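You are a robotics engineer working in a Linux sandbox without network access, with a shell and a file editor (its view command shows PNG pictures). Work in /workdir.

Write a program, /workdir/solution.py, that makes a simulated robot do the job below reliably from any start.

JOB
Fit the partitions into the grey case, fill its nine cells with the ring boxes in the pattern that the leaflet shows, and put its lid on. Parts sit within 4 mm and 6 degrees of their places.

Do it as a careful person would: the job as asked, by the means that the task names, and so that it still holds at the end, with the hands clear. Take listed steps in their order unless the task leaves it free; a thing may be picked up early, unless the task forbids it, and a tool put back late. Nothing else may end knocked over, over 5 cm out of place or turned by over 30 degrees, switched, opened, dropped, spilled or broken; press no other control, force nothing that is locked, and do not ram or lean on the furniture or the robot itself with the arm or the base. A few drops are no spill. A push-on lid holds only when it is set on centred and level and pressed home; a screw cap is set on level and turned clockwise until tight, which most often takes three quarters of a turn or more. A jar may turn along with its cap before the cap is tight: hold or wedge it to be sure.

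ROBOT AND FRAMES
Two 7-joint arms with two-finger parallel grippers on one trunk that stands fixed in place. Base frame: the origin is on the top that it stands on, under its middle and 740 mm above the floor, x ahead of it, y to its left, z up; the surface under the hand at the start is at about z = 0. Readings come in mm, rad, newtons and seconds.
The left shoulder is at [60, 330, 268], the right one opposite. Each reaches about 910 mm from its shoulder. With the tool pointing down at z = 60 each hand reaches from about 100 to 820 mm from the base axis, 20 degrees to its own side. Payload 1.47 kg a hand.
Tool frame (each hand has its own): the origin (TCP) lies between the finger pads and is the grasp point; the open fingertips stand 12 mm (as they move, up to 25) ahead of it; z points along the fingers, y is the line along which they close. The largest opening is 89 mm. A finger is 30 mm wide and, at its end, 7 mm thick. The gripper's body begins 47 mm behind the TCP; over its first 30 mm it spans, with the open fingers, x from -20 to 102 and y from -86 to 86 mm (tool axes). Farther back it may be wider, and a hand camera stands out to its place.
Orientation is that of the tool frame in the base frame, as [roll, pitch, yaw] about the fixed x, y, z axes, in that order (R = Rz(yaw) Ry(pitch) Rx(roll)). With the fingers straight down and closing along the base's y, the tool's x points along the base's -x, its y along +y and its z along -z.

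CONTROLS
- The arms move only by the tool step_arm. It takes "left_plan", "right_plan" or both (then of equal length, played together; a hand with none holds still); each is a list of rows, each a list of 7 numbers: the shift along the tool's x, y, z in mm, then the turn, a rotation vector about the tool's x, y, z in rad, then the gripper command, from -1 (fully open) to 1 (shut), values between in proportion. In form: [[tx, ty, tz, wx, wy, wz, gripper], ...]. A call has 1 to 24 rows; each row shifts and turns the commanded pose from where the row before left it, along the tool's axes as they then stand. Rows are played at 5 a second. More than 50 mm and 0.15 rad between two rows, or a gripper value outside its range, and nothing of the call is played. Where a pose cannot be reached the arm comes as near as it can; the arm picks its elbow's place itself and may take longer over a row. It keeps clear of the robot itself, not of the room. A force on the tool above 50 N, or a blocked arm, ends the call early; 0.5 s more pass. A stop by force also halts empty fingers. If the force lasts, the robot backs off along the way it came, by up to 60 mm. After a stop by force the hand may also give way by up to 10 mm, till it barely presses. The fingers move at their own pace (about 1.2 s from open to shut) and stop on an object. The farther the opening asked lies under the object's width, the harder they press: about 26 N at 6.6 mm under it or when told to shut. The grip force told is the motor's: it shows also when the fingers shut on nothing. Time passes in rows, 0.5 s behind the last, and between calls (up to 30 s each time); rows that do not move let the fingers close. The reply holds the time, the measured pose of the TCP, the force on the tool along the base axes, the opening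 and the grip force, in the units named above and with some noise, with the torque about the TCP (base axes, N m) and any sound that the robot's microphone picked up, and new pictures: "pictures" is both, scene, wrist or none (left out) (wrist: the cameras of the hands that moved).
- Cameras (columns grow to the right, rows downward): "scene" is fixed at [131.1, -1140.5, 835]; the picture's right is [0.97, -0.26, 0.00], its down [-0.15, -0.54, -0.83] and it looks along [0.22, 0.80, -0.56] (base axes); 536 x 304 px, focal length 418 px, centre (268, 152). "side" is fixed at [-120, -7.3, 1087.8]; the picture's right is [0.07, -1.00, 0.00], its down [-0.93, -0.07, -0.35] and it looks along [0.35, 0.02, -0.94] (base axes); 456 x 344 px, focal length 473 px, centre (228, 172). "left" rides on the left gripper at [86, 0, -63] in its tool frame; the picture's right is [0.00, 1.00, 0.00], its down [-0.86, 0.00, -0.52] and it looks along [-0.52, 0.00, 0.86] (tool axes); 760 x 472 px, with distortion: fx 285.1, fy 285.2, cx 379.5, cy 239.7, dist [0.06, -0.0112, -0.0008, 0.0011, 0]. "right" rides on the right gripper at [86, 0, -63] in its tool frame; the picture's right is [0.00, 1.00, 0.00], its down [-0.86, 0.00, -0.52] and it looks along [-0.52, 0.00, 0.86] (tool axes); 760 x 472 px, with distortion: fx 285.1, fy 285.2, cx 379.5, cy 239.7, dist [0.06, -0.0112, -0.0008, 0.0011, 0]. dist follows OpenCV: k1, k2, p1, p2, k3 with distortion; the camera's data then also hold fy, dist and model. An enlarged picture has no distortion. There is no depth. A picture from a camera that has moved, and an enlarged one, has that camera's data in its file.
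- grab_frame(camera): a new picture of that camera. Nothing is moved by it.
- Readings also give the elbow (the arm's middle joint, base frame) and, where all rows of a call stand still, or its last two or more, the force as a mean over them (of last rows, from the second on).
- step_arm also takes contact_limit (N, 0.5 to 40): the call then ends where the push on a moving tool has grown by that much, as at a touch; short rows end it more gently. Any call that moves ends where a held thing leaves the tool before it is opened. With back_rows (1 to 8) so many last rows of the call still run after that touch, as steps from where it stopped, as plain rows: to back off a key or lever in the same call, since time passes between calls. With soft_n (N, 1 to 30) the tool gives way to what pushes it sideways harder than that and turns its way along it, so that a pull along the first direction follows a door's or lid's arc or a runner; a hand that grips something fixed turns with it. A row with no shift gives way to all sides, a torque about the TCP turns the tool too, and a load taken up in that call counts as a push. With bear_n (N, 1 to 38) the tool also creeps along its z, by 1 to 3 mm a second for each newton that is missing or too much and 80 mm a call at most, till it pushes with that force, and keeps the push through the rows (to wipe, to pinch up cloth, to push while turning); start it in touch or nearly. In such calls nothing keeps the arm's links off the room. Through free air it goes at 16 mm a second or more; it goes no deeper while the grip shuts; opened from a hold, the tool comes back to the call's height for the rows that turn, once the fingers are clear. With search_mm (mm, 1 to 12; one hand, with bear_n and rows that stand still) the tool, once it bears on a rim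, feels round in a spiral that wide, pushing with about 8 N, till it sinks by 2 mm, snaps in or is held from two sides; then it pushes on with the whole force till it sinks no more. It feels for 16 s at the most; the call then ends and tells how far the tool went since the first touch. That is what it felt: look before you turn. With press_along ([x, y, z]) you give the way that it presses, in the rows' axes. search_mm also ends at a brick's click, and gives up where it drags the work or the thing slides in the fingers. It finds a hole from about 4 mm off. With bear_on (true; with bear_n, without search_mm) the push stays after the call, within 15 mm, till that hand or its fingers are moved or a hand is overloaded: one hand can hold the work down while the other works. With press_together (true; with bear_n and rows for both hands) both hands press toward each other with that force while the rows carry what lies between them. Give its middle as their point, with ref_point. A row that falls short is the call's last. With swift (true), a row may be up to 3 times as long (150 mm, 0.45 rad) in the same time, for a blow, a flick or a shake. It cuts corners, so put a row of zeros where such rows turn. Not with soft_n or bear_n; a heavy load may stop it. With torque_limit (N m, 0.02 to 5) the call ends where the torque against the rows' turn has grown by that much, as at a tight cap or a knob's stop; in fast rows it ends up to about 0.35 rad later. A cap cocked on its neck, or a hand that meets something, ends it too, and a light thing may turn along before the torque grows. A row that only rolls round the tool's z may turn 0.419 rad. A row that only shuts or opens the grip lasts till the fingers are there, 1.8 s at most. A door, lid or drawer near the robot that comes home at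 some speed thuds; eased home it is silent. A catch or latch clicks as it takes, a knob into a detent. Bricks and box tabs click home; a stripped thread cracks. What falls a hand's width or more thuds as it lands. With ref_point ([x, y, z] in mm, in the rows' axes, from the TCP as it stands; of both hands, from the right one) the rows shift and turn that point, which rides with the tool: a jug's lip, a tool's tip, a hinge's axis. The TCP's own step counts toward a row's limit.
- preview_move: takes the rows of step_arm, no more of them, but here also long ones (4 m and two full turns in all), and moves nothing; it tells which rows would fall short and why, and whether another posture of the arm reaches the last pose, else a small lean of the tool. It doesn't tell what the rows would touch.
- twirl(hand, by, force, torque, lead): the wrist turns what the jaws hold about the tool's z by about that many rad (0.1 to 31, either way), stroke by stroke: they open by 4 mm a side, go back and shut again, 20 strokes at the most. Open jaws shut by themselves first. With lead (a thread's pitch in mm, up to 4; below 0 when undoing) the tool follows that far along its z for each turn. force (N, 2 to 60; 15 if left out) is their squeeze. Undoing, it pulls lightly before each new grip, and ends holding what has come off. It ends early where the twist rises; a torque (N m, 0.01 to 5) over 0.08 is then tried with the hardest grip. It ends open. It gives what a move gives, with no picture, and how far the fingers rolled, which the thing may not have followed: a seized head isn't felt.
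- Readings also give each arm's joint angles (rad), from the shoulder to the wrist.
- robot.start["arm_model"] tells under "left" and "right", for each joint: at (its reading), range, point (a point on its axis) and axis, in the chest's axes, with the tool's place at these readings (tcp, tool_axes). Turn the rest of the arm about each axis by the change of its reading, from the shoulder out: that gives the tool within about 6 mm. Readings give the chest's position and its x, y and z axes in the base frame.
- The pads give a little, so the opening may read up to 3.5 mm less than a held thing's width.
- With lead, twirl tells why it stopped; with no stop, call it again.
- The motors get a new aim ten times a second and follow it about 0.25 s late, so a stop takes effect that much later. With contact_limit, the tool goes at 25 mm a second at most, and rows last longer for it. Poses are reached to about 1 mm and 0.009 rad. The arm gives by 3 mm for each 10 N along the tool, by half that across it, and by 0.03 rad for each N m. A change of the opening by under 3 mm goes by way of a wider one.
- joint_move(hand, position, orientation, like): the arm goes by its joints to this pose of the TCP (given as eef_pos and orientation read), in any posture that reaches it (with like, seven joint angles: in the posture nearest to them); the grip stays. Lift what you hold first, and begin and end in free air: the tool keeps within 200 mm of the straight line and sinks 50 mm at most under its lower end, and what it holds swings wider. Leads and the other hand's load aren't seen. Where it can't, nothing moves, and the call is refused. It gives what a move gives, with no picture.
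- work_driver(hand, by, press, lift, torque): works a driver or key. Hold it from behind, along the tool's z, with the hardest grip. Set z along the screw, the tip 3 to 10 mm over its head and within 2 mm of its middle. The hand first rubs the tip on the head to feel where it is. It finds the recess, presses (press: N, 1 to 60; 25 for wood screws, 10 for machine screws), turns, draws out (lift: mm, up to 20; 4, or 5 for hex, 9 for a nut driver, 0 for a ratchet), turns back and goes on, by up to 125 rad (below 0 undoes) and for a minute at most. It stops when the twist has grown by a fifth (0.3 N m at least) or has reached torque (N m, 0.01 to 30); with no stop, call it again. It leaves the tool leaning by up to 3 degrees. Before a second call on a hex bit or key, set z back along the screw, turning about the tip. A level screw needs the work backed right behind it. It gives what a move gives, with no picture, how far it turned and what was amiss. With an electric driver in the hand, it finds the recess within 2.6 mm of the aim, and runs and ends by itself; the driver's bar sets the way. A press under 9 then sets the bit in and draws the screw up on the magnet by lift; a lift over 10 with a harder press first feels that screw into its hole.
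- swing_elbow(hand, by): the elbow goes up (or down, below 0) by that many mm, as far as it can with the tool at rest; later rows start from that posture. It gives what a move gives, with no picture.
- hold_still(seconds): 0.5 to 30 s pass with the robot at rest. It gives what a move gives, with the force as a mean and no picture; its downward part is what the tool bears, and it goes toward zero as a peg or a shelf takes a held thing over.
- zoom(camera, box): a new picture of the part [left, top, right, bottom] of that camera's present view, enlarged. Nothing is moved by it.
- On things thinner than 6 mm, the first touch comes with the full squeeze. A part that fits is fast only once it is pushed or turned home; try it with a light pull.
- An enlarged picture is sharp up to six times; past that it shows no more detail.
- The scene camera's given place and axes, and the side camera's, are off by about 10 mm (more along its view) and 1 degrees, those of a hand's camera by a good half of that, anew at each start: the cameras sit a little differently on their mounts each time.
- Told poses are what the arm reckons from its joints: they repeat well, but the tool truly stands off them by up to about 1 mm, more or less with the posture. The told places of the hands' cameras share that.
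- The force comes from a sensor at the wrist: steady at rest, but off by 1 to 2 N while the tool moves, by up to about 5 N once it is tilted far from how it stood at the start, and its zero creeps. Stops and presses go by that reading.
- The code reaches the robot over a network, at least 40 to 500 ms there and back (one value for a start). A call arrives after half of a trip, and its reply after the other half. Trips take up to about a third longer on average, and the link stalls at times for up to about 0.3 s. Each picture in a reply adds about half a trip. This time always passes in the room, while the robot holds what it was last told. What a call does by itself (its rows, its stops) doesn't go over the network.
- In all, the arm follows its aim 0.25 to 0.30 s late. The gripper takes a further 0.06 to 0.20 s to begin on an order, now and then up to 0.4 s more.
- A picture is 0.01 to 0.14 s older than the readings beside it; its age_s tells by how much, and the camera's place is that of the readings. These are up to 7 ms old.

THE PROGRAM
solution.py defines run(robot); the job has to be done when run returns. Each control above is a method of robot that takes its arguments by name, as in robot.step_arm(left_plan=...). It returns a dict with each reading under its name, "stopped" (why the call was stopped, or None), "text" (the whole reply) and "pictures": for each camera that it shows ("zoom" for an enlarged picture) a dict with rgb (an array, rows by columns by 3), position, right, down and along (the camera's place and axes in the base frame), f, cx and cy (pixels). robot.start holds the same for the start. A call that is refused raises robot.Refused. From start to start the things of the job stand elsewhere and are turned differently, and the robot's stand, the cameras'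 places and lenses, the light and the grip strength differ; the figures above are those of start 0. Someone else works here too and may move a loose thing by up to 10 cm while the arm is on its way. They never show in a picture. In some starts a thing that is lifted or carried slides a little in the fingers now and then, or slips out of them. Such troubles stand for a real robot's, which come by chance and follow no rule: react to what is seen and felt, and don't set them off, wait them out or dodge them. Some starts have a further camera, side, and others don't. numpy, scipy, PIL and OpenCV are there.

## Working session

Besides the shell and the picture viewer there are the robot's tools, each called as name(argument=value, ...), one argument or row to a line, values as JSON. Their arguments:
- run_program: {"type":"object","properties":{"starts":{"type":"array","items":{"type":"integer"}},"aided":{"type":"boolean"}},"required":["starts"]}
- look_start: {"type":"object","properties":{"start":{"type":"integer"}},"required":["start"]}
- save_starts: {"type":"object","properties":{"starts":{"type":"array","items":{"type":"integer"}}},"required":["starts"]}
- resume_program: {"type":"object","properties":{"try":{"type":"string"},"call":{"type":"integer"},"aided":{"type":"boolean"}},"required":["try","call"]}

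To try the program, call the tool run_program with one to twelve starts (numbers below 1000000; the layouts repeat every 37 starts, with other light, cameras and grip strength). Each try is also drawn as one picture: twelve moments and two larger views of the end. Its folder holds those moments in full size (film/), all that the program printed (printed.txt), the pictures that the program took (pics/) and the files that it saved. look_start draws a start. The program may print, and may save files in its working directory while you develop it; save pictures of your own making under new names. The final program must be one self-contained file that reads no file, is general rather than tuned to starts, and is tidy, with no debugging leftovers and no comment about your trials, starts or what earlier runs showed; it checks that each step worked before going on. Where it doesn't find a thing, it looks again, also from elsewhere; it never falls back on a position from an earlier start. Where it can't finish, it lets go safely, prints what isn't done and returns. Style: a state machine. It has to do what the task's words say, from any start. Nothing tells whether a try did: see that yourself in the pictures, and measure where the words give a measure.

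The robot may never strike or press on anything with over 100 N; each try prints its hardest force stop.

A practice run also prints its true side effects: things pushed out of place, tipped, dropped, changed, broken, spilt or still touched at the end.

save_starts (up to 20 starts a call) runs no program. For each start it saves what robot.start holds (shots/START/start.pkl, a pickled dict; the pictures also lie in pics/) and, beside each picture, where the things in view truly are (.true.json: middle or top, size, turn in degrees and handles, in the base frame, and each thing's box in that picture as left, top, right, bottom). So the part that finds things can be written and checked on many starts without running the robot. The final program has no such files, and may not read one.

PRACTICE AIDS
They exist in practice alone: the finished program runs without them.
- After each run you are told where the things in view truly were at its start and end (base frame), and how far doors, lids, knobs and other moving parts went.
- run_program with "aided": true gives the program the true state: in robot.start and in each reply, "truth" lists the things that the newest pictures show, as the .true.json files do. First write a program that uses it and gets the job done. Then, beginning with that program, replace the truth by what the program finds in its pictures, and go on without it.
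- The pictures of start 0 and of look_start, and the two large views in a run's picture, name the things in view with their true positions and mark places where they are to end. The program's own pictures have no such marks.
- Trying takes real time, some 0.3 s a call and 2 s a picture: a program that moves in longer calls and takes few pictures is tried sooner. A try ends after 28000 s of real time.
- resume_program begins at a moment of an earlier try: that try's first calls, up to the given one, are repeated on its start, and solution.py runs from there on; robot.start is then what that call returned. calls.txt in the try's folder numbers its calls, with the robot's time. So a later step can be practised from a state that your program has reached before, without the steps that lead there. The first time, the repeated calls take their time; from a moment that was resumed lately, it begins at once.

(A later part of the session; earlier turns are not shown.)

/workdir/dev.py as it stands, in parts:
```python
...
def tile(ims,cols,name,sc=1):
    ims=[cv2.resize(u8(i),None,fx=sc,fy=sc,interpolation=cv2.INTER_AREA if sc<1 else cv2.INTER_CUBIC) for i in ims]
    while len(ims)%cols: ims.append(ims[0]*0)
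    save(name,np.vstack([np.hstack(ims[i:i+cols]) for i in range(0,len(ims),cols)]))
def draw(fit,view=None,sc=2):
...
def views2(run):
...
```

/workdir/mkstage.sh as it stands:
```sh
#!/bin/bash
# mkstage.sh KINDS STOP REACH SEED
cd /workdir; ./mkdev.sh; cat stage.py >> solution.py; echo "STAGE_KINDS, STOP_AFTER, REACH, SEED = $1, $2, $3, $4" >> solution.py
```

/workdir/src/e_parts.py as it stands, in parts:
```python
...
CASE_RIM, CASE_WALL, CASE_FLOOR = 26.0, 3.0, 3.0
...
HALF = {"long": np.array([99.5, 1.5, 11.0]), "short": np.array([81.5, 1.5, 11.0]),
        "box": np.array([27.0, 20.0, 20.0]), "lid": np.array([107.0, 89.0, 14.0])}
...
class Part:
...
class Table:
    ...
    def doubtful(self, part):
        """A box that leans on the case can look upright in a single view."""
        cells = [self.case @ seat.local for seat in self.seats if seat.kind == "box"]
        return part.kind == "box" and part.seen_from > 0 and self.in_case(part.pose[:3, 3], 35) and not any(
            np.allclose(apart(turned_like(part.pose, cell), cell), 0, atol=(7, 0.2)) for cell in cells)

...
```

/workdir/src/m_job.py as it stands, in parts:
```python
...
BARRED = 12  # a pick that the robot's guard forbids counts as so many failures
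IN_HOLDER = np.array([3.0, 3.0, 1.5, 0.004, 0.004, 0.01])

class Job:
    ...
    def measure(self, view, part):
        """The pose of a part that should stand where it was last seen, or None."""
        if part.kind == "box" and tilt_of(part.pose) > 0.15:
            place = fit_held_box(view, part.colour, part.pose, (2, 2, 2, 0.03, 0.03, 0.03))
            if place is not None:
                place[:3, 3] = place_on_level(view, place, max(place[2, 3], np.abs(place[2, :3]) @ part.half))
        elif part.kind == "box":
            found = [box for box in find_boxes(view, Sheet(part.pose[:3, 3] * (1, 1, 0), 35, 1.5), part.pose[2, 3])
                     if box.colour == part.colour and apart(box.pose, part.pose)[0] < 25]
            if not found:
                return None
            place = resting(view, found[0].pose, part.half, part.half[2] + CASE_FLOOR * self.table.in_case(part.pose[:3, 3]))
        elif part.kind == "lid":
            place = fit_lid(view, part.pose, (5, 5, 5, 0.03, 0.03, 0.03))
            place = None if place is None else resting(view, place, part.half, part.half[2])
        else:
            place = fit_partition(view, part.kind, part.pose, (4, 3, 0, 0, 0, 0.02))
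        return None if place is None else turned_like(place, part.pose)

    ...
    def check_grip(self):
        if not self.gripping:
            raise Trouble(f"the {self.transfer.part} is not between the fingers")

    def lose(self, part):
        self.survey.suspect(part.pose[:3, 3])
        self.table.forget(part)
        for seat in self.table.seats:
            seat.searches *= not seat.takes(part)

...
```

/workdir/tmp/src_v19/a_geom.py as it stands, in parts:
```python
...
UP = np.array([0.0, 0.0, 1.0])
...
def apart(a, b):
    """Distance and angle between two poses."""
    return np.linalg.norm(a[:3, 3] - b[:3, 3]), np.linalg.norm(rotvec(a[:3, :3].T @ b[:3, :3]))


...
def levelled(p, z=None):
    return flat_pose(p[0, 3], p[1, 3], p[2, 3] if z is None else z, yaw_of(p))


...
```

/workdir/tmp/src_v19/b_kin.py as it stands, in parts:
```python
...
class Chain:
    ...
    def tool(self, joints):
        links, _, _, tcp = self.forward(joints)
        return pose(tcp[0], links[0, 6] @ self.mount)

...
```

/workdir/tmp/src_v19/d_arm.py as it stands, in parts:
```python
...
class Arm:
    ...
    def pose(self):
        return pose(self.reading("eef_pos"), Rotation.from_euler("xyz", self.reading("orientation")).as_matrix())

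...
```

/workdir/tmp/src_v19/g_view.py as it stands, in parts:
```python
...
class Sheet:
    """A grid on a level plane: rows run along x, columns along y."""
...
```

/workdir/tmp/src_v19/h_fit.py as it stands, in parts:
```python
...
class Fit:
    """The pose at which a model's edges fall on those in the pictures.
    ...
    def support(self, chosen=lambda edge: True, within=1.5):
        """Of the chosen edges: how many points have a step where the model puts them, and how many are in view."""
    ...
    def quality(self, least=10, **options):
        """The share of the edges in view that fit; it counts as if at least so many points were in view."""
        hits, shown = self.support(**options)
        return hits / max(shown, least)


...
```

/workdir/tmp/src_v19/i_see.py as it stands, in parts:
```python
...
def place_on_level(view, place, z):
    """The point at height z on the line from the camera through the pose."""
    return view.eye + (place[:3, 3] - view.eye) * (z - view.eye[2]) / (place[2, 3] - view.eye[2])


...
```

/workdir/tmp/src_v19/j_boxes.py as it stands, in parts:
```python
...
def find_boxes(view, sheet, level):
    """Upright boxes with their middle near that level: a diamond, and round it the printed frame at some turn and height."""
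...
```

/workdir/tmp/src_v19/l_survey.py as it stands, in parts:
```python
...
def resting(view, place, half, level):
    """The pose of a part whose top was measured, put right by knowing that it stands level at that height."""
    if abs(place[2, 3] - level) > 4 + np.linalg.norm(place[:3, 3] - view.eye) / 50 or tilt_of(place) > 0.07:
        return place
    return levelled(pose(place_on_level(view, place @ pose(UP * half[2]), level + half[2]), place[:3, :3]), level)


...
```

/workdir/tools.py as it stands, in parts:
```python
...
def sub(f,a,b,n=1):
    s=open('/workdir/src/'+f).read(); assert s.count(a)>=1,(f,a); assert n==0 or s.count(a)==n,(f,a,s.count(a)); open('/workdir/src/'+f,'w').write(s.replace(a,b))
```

```bash
cd /workdir && cat > t_cj.py <<'E'
from dev import *
ims=[]
for spec in sys.argv[1:]:
    run,i=spec.split(':'); L=views2(run); r=L[int(i)]; v=r['view']()
    first=next(q['case'] for q in L if q and q['state'] in('approach','search') )
    tall=[b for k,c,p in r['known'] if k=='box' for b in Part(k,p,c).blocks]
    if r['held'] is not None: tall+=Part(r['part'][0],v.tool@r['held']).blocks
    f=Fit([v],case_edges,first,IN_HOLDER,(6,3,2),tall)
    print(spec,f.change,f.support(),[(np.round(e.out[:2]),len(p),int(np.isfinite(px[:,0]).sum())) for _,e,p,px,n in f.found])
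    ims.append(draw(f,v,1))
tile(ims,2,'h.png')
E
python t_cj.py 025_start190:60 037_start7:101 025_start189:59 037_start2:77 037_start2:53 025_start188:23 | sed 's/array//g'
```

```text
Traceback (most recent call last):
  File "/workdir/t_cj.py", line 6, in <module>
    tall=[b for k,c,p in r['known'] if k=='box' for b in Part(k,p,c).blocks]
                         ~^^^^^^^^^
KeyError: 'known'
```

View /workdir/tmp/h.png

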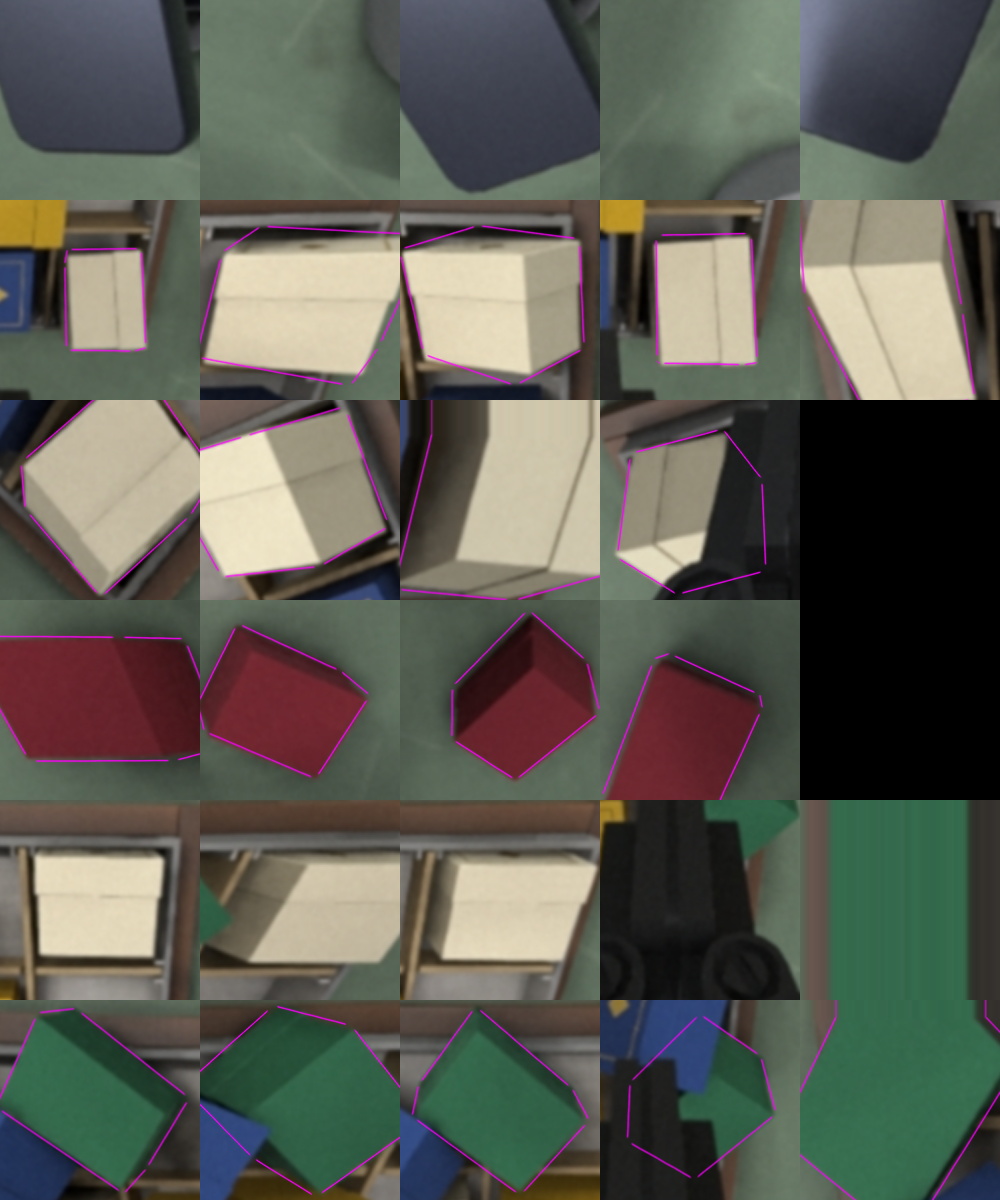

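```bash
cd /workdir && python t_cj.py 037_start7:101 037_start2:77 037_start2:53 037_start2:13 037_start6:99 035_start6:43 | sed 's/array//g'
```

```text
037_start7:101 [-0.33  2.56 -0.8   0.   -0.   -0.  ] (30, 39) [(([0., 1.]), 0, 0), (([-1.,  0.]), 29, 29), (([ 0., -1.]), 8, 1), (([1., 0.]), 2, 0)]
037_start2:77 [ 1.62  1.6   0.85 -0.01  0.    0.  ] (61, 67) [(([0., 1.]), 25, 22), (([-1.,  0.]), 30, 30), (([ 0., -1.]), 9, 8), (([1., 0.]), 3, 1)]
037_start2:53 [-0.56 -1.43 -0.54  0.    0.    0.  ] (22, 22) [(([0., 1.]), 7, 7), (([-1.,  0.]), 15, 15), (([ 0., -1.]), 0, 0), (([1., 0.]), 0, 0)]
037_start2:13 [ 0.54  0.33 -0.13 -0.   -0.   -0.  ] (71, 71) [(([-1.,  0.]), 30, 30), (([ 0., -1.]), 12, 12), (([1., 0.]), 29, 29)]
037_start6:99 [-0.81  1.55  0.76 -0.01  0.    0.  ] (57, 63) [(([0., 1.]), 20, 18), (([-1.,  0.]), 30, 30), (([ 0., -1.]), 10, 8), (([1., 0.]), 3, 1)]
035_start6:43 [-0.96  1.3  -0.48 -0.01 -0.   -0.  ] (43, 43) [(([0., 1.]), 0, 0), (([-1.,  0.]), 16, 16), (([ 0., -1.]), 13, 13), (([1., 0.]), 14, 14)]
```

View /workdir/tmp/h.png

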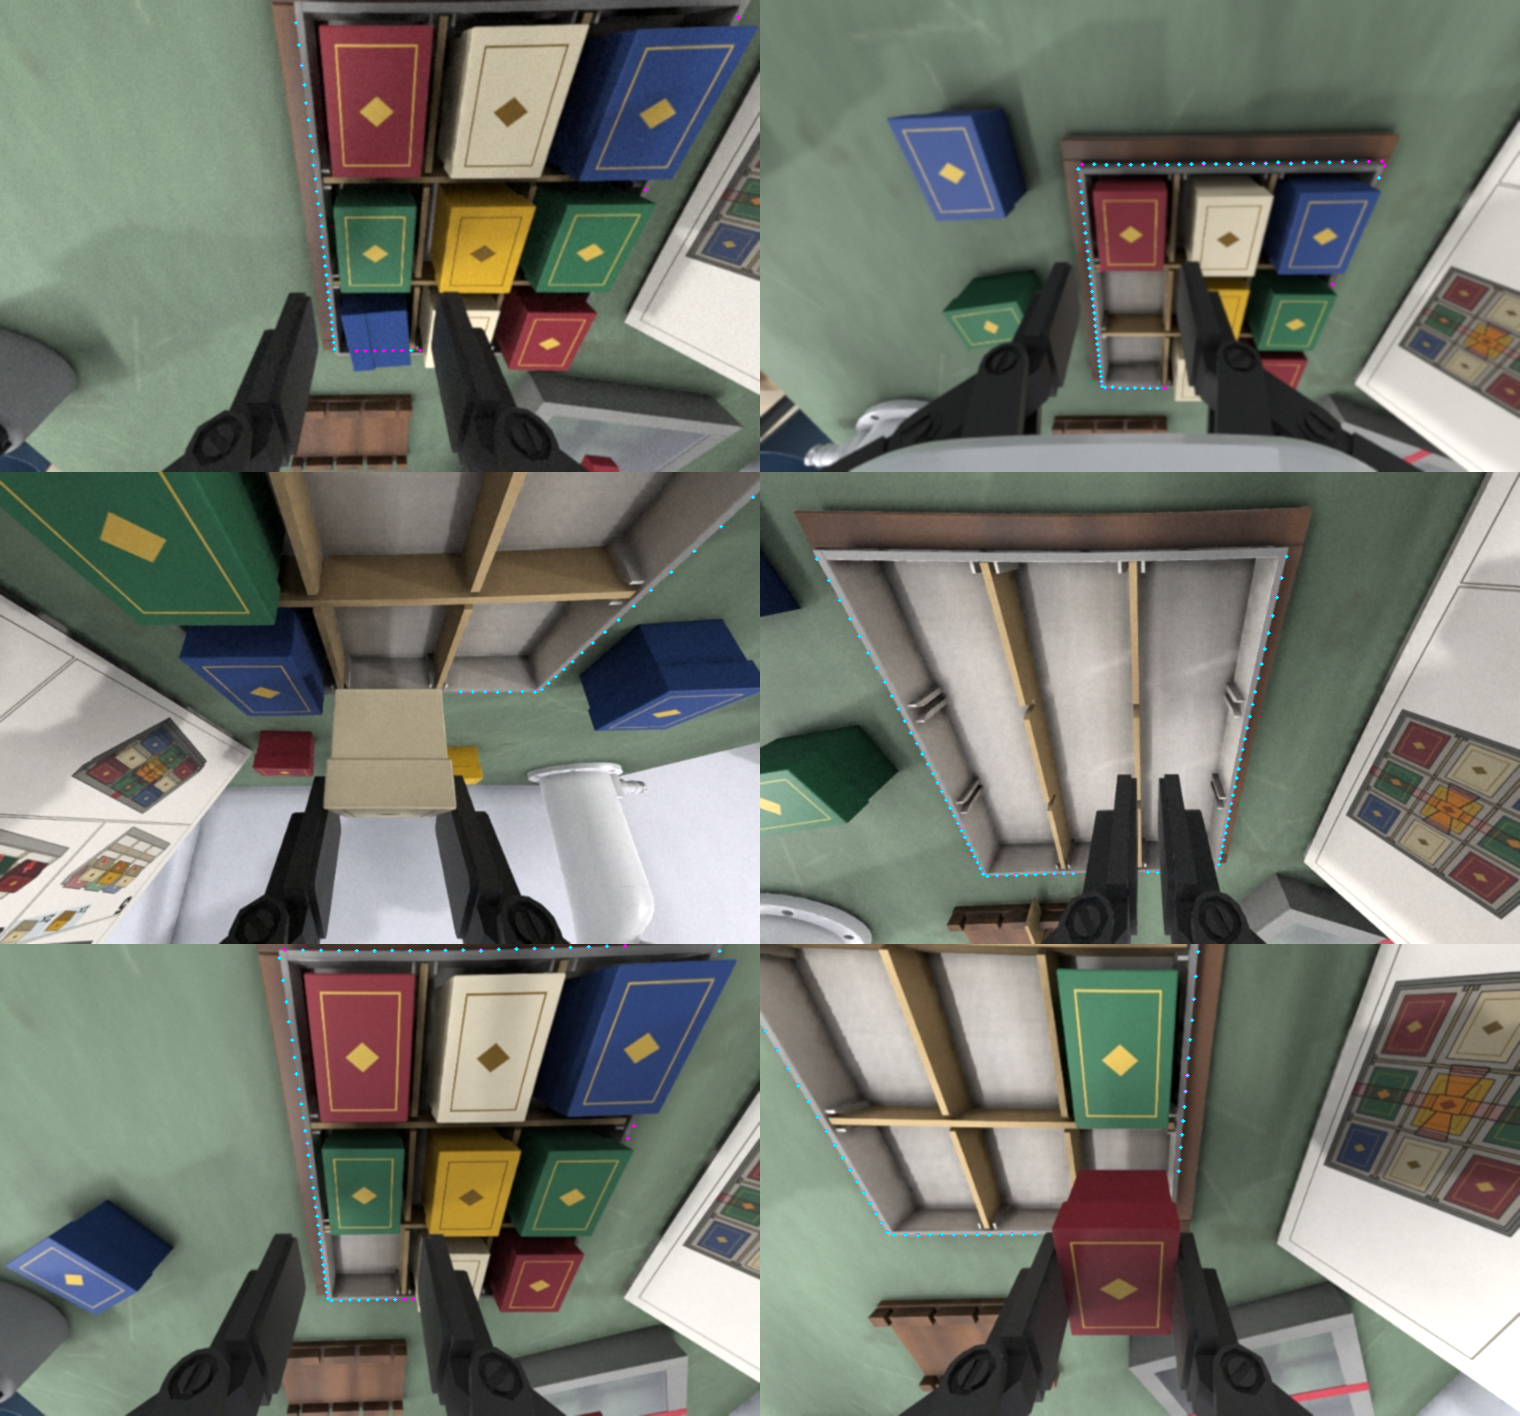

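```bash
cd /workdir && cat > t_cj2.py <<'E'
from dev import *
VAR={'old':(3,3,1.5,.004,.004,.01),'1.5':(1.5,1.5,1.5,.004,.004,.006),'1':(1,1,1,.003,.003,.005),'.6':(.6,.6,.6,.002,.002,.003),'none':None}
res={k:[] for k in VAR}
for run in sys.argv[1:]:
    L=views2(run); first={}
    for q in L:
        if q and q['state']=='calibrate': first[q['arm']]=None
    base=next(q['case'] for q in L if q and q['state'] in('approach','search'))
    for i,r in enumerate(L):
        if not r or r['state'] not in('verify','inspect') or r['part'][0]=='long' or r['part'][0]=='short' or (r['state']=='verify' and r['part'][0]=='lid'): continue
        v=r['view'](); tc=[x for x in r['truth'] if x['name']=='trade case']
        if not tc: continue
        tall=[b for k,c,p in r['known'] if k=='box' for b in Part(k,p,c).blocks]
        errs=[]
        for k,c,p in ([r['part']] if r['state']=='verify' else r['known']):
            if k!='box': continue
            f=[b for b in find_boxes(v,Sheet(p[:3,3]*(1,1,0),35,1.5),p[2,3]) if b.colour==c and apart(b.pose,p)[0]<25]
            x=[x for x in r['truth'] if x['name'].startswith(c) and np.linalg.norm(p[:3,3]-x['centre'])<12 and x['tilt']<2]
            if f and x: errs.append(resting(v,f[0].pose,HALF['box'],23)[:2,3]-x[0]['centre'][:2])
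        for k,loose in VAR.items():
            c=base
            if loose:
                f=Fit([v],case_edges,base,loose,(6,3,2),tall)
                if f.quality(25)>0.6: c=levelled(f.pose@pose(UP*CASE_RIM),0)
            res[k]+=[(r['state']=='inspect',*(e-(c[:2,3]-tc[0]['centre'][:2]))) for e in errs]
for k,a in res.items():
    a=np.array(a)
    for s in (0,1):
        b=a[a[:,0]==s,1:]; print(k,'inspect' if s else 'verify',len(b),np.sqrt((b**2).mean(0)),np.percentile(np.linalg.norm(b,axis=1),[50,90,97,100]))
E
python t_cj2.py 037_start0 037_start2 037_start6 037_start7 035_start0 035_start6 034_start0 034_start6 036_start0
```

```text
old verify 86 [0.59 0.77] [0.72 1.38 1.99 3.5 ]
old inspect 80 [0.45 0.57] [0.61 1.08 1.41 1.58]
1.5 verify 86 [0.59 0.74] [0.74 1.38 1.91 2.78]
1.5 inspect 80 [0.49 0.55] [0.67 1.08 1.33 1.46]
1 verify 86 [0.59 0.69] [0.73 1.32 1.68 2.82]
1 inspect 80 [0.55 0.53] [0.68 1.1  1.42 1.49]
.6 verify 86 [0.58 0.69] [0.72 1.29 1.62 2.73]
.6 inspect 80 [0.8 0.5] [0.67 1.69 2.12 2.44]
none verify 86 [0.95 0.87] [1.04 2.08 2.29 2.59]
none inspect 80 [1.52 0.96] [1.83 2.51 2.7  2.98]
```

```bash
cd /workdir && python - <<'E'
from tools import *
sub('m_job.py','IN_HOLDER = np.array([3.0, 3.0, 1.5, 0.004, 0.004, 0.01])','IN_HOLDER = np.array([1.2, 1.2, 1.2, 0.003, 0.003, 0.006])')
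sub('m_job.py','place_on_level(view, place, max(place[2, 3], np.abs(place[2, :3]) @ part.half))','place_on_level(view, place, max(part.pose[2, 3], np.abs(place[2, :3]) @ part.half))')
sub('m_job.py','''        if not self.gripping:
            self.lose(transfer.part)
''','''        if not self.gripping and not self.table.doubtful(transfer.part):
            self.lose(transfer.part)
''')
E
cat src/k_flat.py; ./mkstage.sh '("lid",)' 99 60 1
```

```text
# ---------------------------------------------------------------- finding partitions and the lid

LID_FRAME, RIBBON_HALF = 16.5, 7.0
LIT_CARD = mix(1, 0, -0.6)


def any_card(rgb):
    return np.minimum(rgb[..., 0] - rgb[..., 2], 40) * share(rgb, "card", "cream")


def fit_partition(view, kind, start, loose):
    """The pose of a partition that is seen from near, or None: first across, then along by an end that is in view."""
    half = HALF[kind]
    model = functools.partial(outline, half, any_card)
    fit = Fit([view], model, start, np.r_[0, loose[1:]], (22, 10, 5))
    eye = apply(inverse(fit.pose), view.eye)[0]
    shifts = np.arange(-20, 20, 0.5)
    for end in np.sign([eye, -eye]) if loose[0] else ():
        line = [(end * (half[0] + shift), 0, half[2] * np.sign(half[0] - end * eye)) for shift in shifts]
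        colours, clear = view.sample(apply(fit.pose, line))
        shift = shifts[np.cumsum((any_card(colours) - 10) * clear).argmax()]
        if clear[np.abs(shifts) < 4].all() and clear[np.abs(shifts - shift) < 2].all():
            if abs(shift) > 18:
                return None
            fit = Fit([view], model, fit.pose @ pose((end * shift, 0, 0)), loose, (5, 3))
            break
    return fit.pose if fit.quality(20, within=2) > 0.6 else None


def fit_seated_partition(view, kind, seat):
    """The pose of a partition in its slots, seen from the side; either end may have stayed up on the rim."""
    half = HALF[kind]
    slope = math.asin((CASE_RIM - CASE_FLOOR) / (2 * half[0]))
    starts = [seat @ pose(UP * half[0] * abs(math.sin(angle)), rot((0, angle, 0))) for angle in (0, slope, -slope)]
    fits = [Fit([view], functools.partial(outline, half, any_card), start, (1, 0.5, 3, 0, 0.03, 0.003), (6, 3)) for start in starts]
    best = max(fits, key=lambda fit: fit.quality(30))
    return best.pose if best.quality(30) > 0.5 else None


def card_lines(view, sheet, level):
    """Thin lines of card at the height of a partition's top, as (score, kind, pose of the partition)."""
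    bright, card = sheet.layers([view], level + HALF["long"][2], LIT_CARD, lambda rgb: share(rgb, "card", "cream"))
    ridge = cv2.morphologyEx(cv2.GaussianBlur(bright, (0, 0), 0.6), cv2.MORPH_TOPHAT, np.ones((7, 7))) * card
    lines = cv2.HoughLines((ridge > 9).astype(np.uint8), 1, math.pi / 360, int(90 / sheet.step))
    along = np.arange(-np.hypot(*ridge.shape), np.hypot(*ridge.shape), 0.5)
    for distance, angle in [] if lines is None else lines[:150, 0]:
        cells = np.outer(along, (-math.sin(angle), math.cos(angle))) + distance * np.array([math.cos(angle), math.sin(angle)])
        profile = cv2.remap(ridge, cells[None].astype(np.float32), None, cv2.INTER_LINEAR)[0]
        profile = np.minimum(profile, 10) + 0.05 * profile - 5
        for kind in ("long", "short"):
            score = np.convolve(profile, np.ones(int(4 * HALF[kind][0] / sheet.step)), "same") * sheet.step / 2
            column, row = cells[score.argmax()]
            yield score.max(), kind, flat_pose(*sheet.points[0, 0] + (row * sheet.step, column * sheet.step, level), -angle)


def find_partitions(view, sheet, level):
    """Upright partitions, with their middle at that level, that are seen steeply and with both ends free."""
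    parts, tried = [], []
    for score, kind, place in sorted(card_lines(view, sheet, level), key=lambda line: -line[0]):
        if score < 500 or any((np.abs(apply(inverse(other), place[:3, 3])[:2]) < (120, 14)).all() for other in tried):
            continue
        tried.append(place)
        beyond = apply(place, [(side * (HALF[kind][0] + gap), 0, HALF[kind][2]) for side in (1, -1) for gap in (0, 7, 14)])
        if view.sample(beyond)[1].all() and view.steepness(beyond).min() > 0.5 and view.steepness(place[:3, 3]) > 0.8:
            fit = Fit([view], lambda eye: ring(rectangle(*HALF[kind]), LIT_CARD), place, (5, 3, 0, 0, 0, 0.03), (5, 3, 2))
            if fit.quality(66, within=2) > 0.6:
                parts.append(Part(kind, fit.pose))
    return parts


@functools.cache
def lid_top():
    half = HALF["lid"]
    edges = ring(rectangle(*half), None, spacing=7) + ring(rectangle(*(half - (LID_FRAME, LID_FRAME, 0))), None, spacing=7)
    for side, end in itertools.product((1, -1), repeat=2):
        edges.append(Edge((side * RIBBON_HALF, end * 25, half[2]), (side * RIBBON_HALF, end * half[1], half[2]),
                          (side, 0, 0), mix(1, -1, 0), spacing=4))
    return edges + [Edge((-RIBBON_HALF, end * half[1], half[2]), (RIBBON_HALF, end * half[1], half[2]), (0, end, 0),
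                         mix(1, -1, 0), spacing=3) for end in (1, -1)]


def fit_lid(view, start, loose, reaches=(20, 12, 6, 3, 2)):
    """The lid's pose, or None. One frame width along the ribbon the edges fit nearly as well, so those poses are tried too."""
    fits = [Fit([view], lambda eye: lid_top(), start, loose, reaches)]
    fits += [Fit([view], lambda eye: lid_top(), fits[0].pose @ pose((0, shift, 0)), loose, (5, 3, 2))
             for shift in (LID_FRAME, -LID_FRAME)]
    best = max(fits, key=lambda fit: fit.quality(150))
    return best.pose if best.quality(150) > 0.6 else None


def find_lid(view, sheet, level):
    """The lid, bow up, with its middle at that level: a red ribbon across a grey frame."""
    half = HALF["lid"]
    red, grey = sheet.layers([view], level + half[2], lambda rgb: share(rgb, "red"), signed(lambda rgb: share(rgb, "grey")))
    patches = [(red, 1.0, [(0, 0, RIBBON_HALF, half[1])]),
               (red, -1.0, [(side * 22, end * 60, 6, 28) for side in (1, -1) for end in (1, -1)]),
               (grey, 0.5, frame_patch(half[0] - LID_FRAME, half[1] - LID_FRAME, LID_FRAME))]
    for _, place in sheet.match(patches, np.radians(np.arange(0, 180, 4)), 0.65, 150)[:2]:
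        place = fit_lid(view, raised(place, level), (8, 8, 5, 0.02, 0.02, 0.06), (10, 6, 3, 2))
        if place is not None:
            return [Part("lid", place)]
    return []
```

run_program(
  starts=[3,4,5,8,9,10],
  aided=true,
)

```text
start 3: the program ran to its end; ended at 507 s after 251 calls; force stops 0; side effects: none; picture: runs/038_start3/film.png
truly, at the start (base frame, mm): long partition middle [179.0, -265.0, 17.0], turned -90.0 degrees; short partition middle [247.0, -265.0, 17.0], turned -90.0 degrees; long partition middle [213.0, -265.0, 17.0], turned -90.0 degrees; short partition middle [281.0, -265.0, 17.0], turned -90.0 degrees; red ring box middle [123.0, 202.0, 20.0], turned -53.0 degrees; green ring box middle [306.0, 423.0, 20.0], turned -57.0 degrees; blue ring box middle [79.0, -116.0, 20.0], turned -24.0 degrees; cream ring box middle [224.0, 207.0, 20.0], turned 80.0 degrees; yellow ring box middle [153.0, -32.0, 20.0], turned -112.0 degrees; cream ring box middle [145.0, 52.0, 20.0], turned -146.0 degrees; blue ring box middle [265.0, 285.0, 20.0], turned 15.0 degrees; green ring box middle [342.0, 220.0, 20.0], turned 81.0 degrees; red ring box middle [364.0, 315.0, 20.0], turned 70.0 degrees; window lid middle [534.0, -289.0, 24.0], turned -73.0 degrees; case leaflet middle [538.0, 96.0, 133.0], turned -90.0 degrees; trade case middle [315.0, -10.0, 13.0], turned -90.0 degrees
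truly, at the end (base frame, mm): long partition middle [287.0, -11.0, 14.0], turned -90.0 degrees; short partition middle [314.0, -45.0, 14.0], turned 0.0 degrees; long partition middle [343.0, -11.0, 14.0], turned -90.0 degrees; short partition middle [314.0, 24.0, 14.0], turned 0.0 degrees; red ring box middle [259.0, 56.0, 23.0], turned -90.0 degrees; green ring box middle [258.0, -12.0, 23.0], turned -90.0 degrees; blue ring box middle [372.0, 58.0, 23.0], turned 90.0 degrees; cream ring box middle [317.0, -79.0, 23.0], turned 90.0 degrees; yellow ring box middle [315.0, -11.0, 23.0], turned -90.0 degrees; cream ring box middle [315.0, 57.0, 23.0], turned -90.0 degrees; blue ring box middle [258.0, -79.0, 23.0], turned 90.0 degrees; green ring box middle [371.0, -12.0, 23.0], turned 90.0 degrees; red ring box middle [372.0, -80.0, 23.0], turned 90.0 degrees; window lid middle [315.0, -10.0, 41.0], turned -90.0 degrees
The case is packed and its lid is on.
END t 507 calls 251 pics 61 cpu 43 box offs [1.2 1.2 2.  0.8 0.8 2.8 1.2 1.  0.2]

start 4: the program ran to its end; ended at 507 s after 292 calls; force stops 0; side effects: none; picture: runs/038_start4/film.png
truly, at the start (base frame, mm): long partition middle [229.0, -315.0, 17.0], turned -90.0 degrees; short partition middle [297.0, -315.0, 17.0], turned -90.0 degrees; long partition middle [263.0, -315.0, 17.0], turned -90.0 degrees; short partition middle [331.0, -315.0, 17.0], turned -90.0 degrees; red ring box middle [591.0, 320.0, 20.0], turned -23.0 degrees; green ring box middle [377.0, 229.0, 20.0], turned -56.0 degrees; blue ring box middle [171.0, 319.0, 20.0], turned 69.0 degrees; cream ring box middle [468.0, 209.0, 20.0], turned -144.0 degrees; yellow ring box middle [477.0, 122.0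, 20.0], turned -94.0 degrees; cream ring box middle [171.0, 73.0, 20.0], turned -121.0 degrees; blue ring box middle [189.0, -62.0, 20.0], turned -28.0 degrees; green ring box middle [361.0, 129.0, 20.0], turned 31.0 degrees; red ring box middle [231.0, 168.0, 20.0], turned 94.0 degrees; window lid middle [521.0, -383.0, 24.0], turned -175.0 degrees; trade case middle [365.0, -60.0, 13.0], turned -90.0 degrees; case leaflet middle [625.0, 7.0, 133.0], turned -90.0 degrees
truly, at the end (base frame, mm): long partition middle [337.0, -61.0, 14.0], turned -90.0 degrees; short partition middle [364.0, -27.0, 14.0], turned 0.0 degrees; long partition middle [392.0, -61.0, 14.0], turned -90.0 degrees; short partition middle [365.0, -95.0, 14.0], turned 0.0 degrees; red ring box middle [421.0, -129.0, 23.0], turned -90.0 degrees; green ring box middle [420.0, -61.0, 23.0], turned -90.0 degrees; blue ring box middle [308.0, -130.0, 23.0], turned 90.0 degrees; cream ring box middle [363.0, 9.0, 23.0], turned -90.0 degrees; yellow ring box middle [365.0, -59.0, 23.0], turned -90.0 degrees; cream ring box middle [364.0, -130.0, 23.0], turned -90.0 degrees; blue ring box middle [421.0, 7.0, 23.0], turned -90.0 degrees; green ring box middle [309.0, -61.0, 23.0], turned 90.0 degrees; red ring box middle [309.0, 6.0, 23.0], turned 90.0 degrees; window lid middle [364.0, -62.0, 41.0], turned -90.0 degrees
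search: no way was found for the left arm
reach: the red ring box is no longer between the fingers
approach: the red ring box is not where it was
grasp: the red ring box is not between the fingers
grasp: the red ring box is not between the fingers
The case is packed and its lid is on.
END t 507 calls 292 pics 70 cpu 48 box offs [0.5 0.5 1.1 2.5 2.1 1.8 1.1 0.5 1.8]

start 5: the program ran to its end; ended at 516 s after 290 calls; force stops 0; side effects: none; picture: runs/038_start5/film.png
truly, at the start (base frame, mm): long partition middle [229.0, -365.0, 17.0], turned -90.0 degrees; short partition middle [297.0, -365.0, 17.0], turned -90.0 degrees; long partition middle [263.0, -365.0, 17.0], turned -90.0 degrees; short partition middle [331.0, -365.0, 17.0], turned -90.0 degrees; red ring box middle [201.0, 241.0, 20.0], turned -93.0 degrees; green ring box middle [234.0, 115.0, 20.0], turned -9.0 degrees; blue ring box middle [459.0, 225.0, 20.0], turned 173.0 degrees; cream ring box middle [340.0, 268.0, 20.0], turned -160.0 degrees; yellow ring box middle [341.0, 169.0, 20.0], turned -159.0 degrees; cream ring box middle [431.0, 54.0, 20.0], turned 102.0 degrees; blue ring box middle [120.0, -54.0, 20.0], turned -171.0 degrees; green ring box middle [193.0, -3.0, 20.0], turned 80.0 degrees; red ring box middle [326.0, 88.0, 20.0], turned -152.0 degrees; window lid middle [482.0, -386.0, 24.0], turned -179.0 degrees; case leaflet middle [627.0, 39.0, 133.0], turned -91.0 degrees; trade case middle [365.0, -110.0, 13.0], turned -90.0 degrees
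truly, at the end (base frame, mm): long partition middle [337.0, -110.0, 14.0], turned -90.0 degrees; short partition middle [365.0, -145.0, 14.0], turned 0.0 degrees; long partition middle [393.0, -110.0, 14.0], turned -90.0 degrees; short partition middle [364.0, -77.0, 14.0], turned 0.0 degrees; red ring box middle [309.0, -42.0, 23.0], turned -90.0 degrees; green ring box middle [420.0, -112.0, 23.0], turned -90.0 degrees; blue ring box middle [423.0, -42.0, 23.0], turned 90.0 degrees; cream ring box middle [363.0, -177.0, 23.0], turned 90.0 degrees; yellow ring box middle [366.0, -111.0, 23.0], turned 90.0 degrees; cream ring box middle [366.0, -41.0, 23.0], turned 90.0 degrees; blue ring box middle [308.0, -180.0, 23.0], turned 90.0 degrees; green ring box middle [308.0, -110.0, 23.0], turned 90.0 degrees; red ring box middle [421.0, -179.0, 23.0], turned 90.0 degrees; window lid middle [437.0, -280.0, 47.0], turned -176.0 degrees
staged_carry: staged
search: no way was found for the right arm
Not done: lid at (0, 0) in the case
END t 516 calls 290 pics 74 cpu 62 box offs [2.3 1.7 0.6 2.  1.3 2.3 0.6 0.9 1.7]

start 8: the program ran to its end; ended at 555 s after 316 calls; force stops 0; side effects: none; picture: runs/038_start8/film.png
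truly, at the start (base frame, mm): long partition middle [229.0, -215.0, 17.0], turned -90.0 degrees; short partition middle [297.0, -215.0, 17.0], turned -90.0 degrees; long partition middle [263.0, -215.0, 17.0], turned -90.0 degrees; short partition middle [331.0, -215.0, 17.0], turned -90.0 degrees; red ring box middle [363.0, 327.0, 20.0], turned 172.0 degrees; green ring box middle [529.0, 437.0, 20.0], turned 35.0 degrees; blue ring box middle [237.0, 100.0, 20.0], turned -75.0 degrees; cream ring box middle [218.0, 411.0, 20.0], turned -48.0 degrees; yellow ring box middle [310.0, 490.0, 20.0], turned 15.0 degrees; cream ring box middle [290.0, 245.0, 20.0], turned 174.0 degrees; blue ring box middle [404.0, 416.0, 20.0], turned 116.0 degrees; green ring box middle [151.0, 51.0, 20.0], turned 84.0 degrees; red ring box middle [377.0, 246.0, 20.0], turned 47.0 degrees; window lid middle [509.0, -260.0, 24.0], turned 159.0 degrees; case leaflet middle [621.0, 131.0, 133.0], turned -89.0 degrees; trade case middle [365.0, 40.0, 13.0], turned -90.0 degrees
truly, at the end (base frame, mm): long partition middle [393.0, 41.0, 14.0], turned -90.0 degrees; short partition middle [365.0, 74.0, 14.0], turned 0.0 degrees; long partition middle [337.0, 41.0, 14.0], turned -90.0 degrees; short partition middle [364.0, 7.0, 14.0], turned 0.0 degrees; red ring box middle [310.0, 108.0, 23.0], turned 90.0 degrees; green ring box middle [422.0, 40.0, 23.0], turned -90.0 degrees; blue ring box middle [309.0, -27.0, 23.0], turned -90.0 degrees; cream ring box middle [366.0, -26.0, 23.0], turned -90.0 degrees; yellow ring box middle [363.0, 42.0, 23.0], turned -90.0 degrees; cream ring box middle [366.0, 109.0, 23.0], turned 90.0 degrees; blue ring box middle [422.0, 110.0, 23.0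], turned 90.0 degrees; green ring box middle [309.0, 40.0, 23.0], turned 90.0 degrees; red ring box middle [422.0, -27.0, 23.0], turned 90.0 degrees; window lid middle [363.0, 42.0, 41.0], turned -90.0 degrees
verify: the short partition does not sit right
verify: the cream ring box does not sit right
The case is packed and its lid is on.
END t 555 calls 316 pics 76 cpu 51 box offs [1.6 2.1 1.2 2.  2.4 1.6 1.2 1.2 0.2]

start 9: the program ran to its end; ended at 475 s after 259 calls; force stops 0; side effects: none; picture: runs/038_start9/film.png
truly, at the start (base frame, mm): long partition middle [229.0, -315.0, 17.0], turned -90.0 degrees; short partition middle [297.0, -315.0, 17.0], turned -90.0 degrees; long partition middle [263.0, -315.0, 17.0], turned -90.0 degrees; short partition middle [331.0, -315.0, 17.0], turned -90.0 degrees; red ring box middle [317.0, 150.0, 20.0], turned 67.0 degrees; green ring box middle [425.0, 275.0, 20.0], turned 120.0 degrees; blue ring box middle [450.0, 149.0, 20.0], turned 165.0 degrees; cream ring box middle [190.0, 259.0, 20.0], turned -35.0 degrees; yellow ring box middle [558.0, 335.0, 20.0], turned -13.0 degrees; cream ring box middle [172.0, 113.0, 20.0], turned 108.0 degrees; blue ring box middle [281.0, 230.0, 20.0], turned -99.0 degrees; green ring box middle [194.0, -53.0, 20.0], turned 35.0 degrees; red ring box middle [306.0, 399.0, 20.0], turned 101.0 degrees; window lid middle [550.0, -338.0, 24.0], turned 78.0 degrees; trade case middle [365.0, -60.0, 13.0], turned -90.0 degrees; case leaflet middle [618.0, 35.0, 133.0], turned -91.0 degrees
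truly, at the end (base frame, mm): long partition middle [337.0, -59.0, 14.0], turned -90.0 degrees; short partition middle [364.0, -25.0, 14.0], turned 0.0 degrees; long partition middle [393.0, -59.0, 14.0], turned -90.0 degrees; short partition middle [365.0, -93.0, 14.0], turned 0.0 degrees; red ring box middle [422.0, -125.0, 23.0], turned 90.0 degrees; green ring box middle [422.0, -58.0, 23.0], turned 90.0 degrees; blue ring box middle [422.0, 8.0, 23.0], turned 90.0 degrees; cream ring box middle [365.0, -126.0, 23.0], turned -90.0 degrees; yellow ring box middle [366.0, -59.0, 23.0], turned -90.0 degrees; cream ring box middle [367.0, 11.0, 23.0], turned 90.0 degrees; blue ring box middle [308.0, -126.0, 23.0], turned -90.0 degrees; green ring box middle [309.0, -61.0, 23.0], turned 90.0 degrees; red ring box middle [310.0, 9.0, 23.0], turned 90.0 degrees; window lid middle [366.0, -58.0, 41.0], turned 90.0 degrees
The case is packed and its lid is on.
END t 475 calls 259 pics 64 cpu 44 box offs [1.8 1.5 1.1 3.2 1.5 1.1 1.5 2.1 0.5]

start 10: the program ran to its end; ended at 526 s after 304 calls; force stops 0; side effects: none; picture: runs/038_start10/film.png
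truly, at the start (base frame, mm): long partition middle [229.0, -315.0, 17.0], turned -90.0 degrees; short partition middle [297.0, -315.0, 17.0], turned -90.0 degrees; long partition middle [263.0, -315.0, 17.0], turned -90.0 degrees; short partition middle [331.0, -315.0, 17.0], turned -90.0 degrees; red ring box middle [309.0, 202.0, 20.0], turned 37.0 degrees; green ring box middle [105.0, 163.0, 20.0], turned -55.0 degrees; blue ring box middle [211.0, -66.0, 20.0], turned -112.0 degrees; cream ring box middle [390.0, 229.0, 20.0], turned -174.0 degrees; yellow ring box middle [395.0, 98.0, 20.0], turned -63.0 degrees; cream ring box middle [305.0, 325.0, 20.0], turned -79.0 degrees; blue ring box middle [125.0, -41.0, 20.0], turned 162.0 degrees; green ring box middle [477.0, 291.0, 20.0], turned 74.0 degrees; red ring box middle [240.0, 114.0, 20.0], turned -80.0 degrees; window lid middle [570.0, -373.0, 24.0], turned -49.0 degrees; case leaflet middle [593.0, 10.0, 133.0], turned -87.0 degrees; trade case middle [365.0, -60.0, 13.0], turned -90.0 degrees
truly, at the end (base frame, mm): long partition middle [337.0, -60.0, 14.0], turned -90.0 degrees; short partition middle [365.0, -27.0, 14.0], turned 0.0 degrees; long partition middle [393.0, -60.0, 14.0], turned -90.0 degrees; short partition middle [365.0, -94.0, 14.0], turned 0.0 degrees; red ring box middle [309.0, 6.0, 23.0], turned 90.0 degrees; green ring box middle [310.0, -62.0, 23.0], turned -90.0 degrees; blue ring box middle [423.0, 7.0, 23.0], turned -90.0 degrees; cream ring box middle [366.0, 9.0, 23.0], turned 90.0 degrees; yellow ring box middle [367.0, -62.0, 23.0], turned -90.0 degrees; cream ring box middle [366.0, -129.0, 23.0], turned -90.0 degrees; blue ring box middle [309.0, -130.0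, 23.0], turned 90.0 degrees; green ring box middle [422.0, -62.0, 23.0], turned 90.0 degrees; red ring box middle [422.0, -129.0, 23.0], turned -90.0 degrees; window lid middle [366.0, -61.0, 41.0], turned 90.0 degrees
reach: the fingers did not get down to the blue ring box
approach: the blue ring box is not where it was
The case is packed and its lid is on.
END t 526 calls 304 pics 74 cpu 51 box offs [1.1 1.8 1.1 1.8 1.8 1.1 1.5 1.8 1.5]
```

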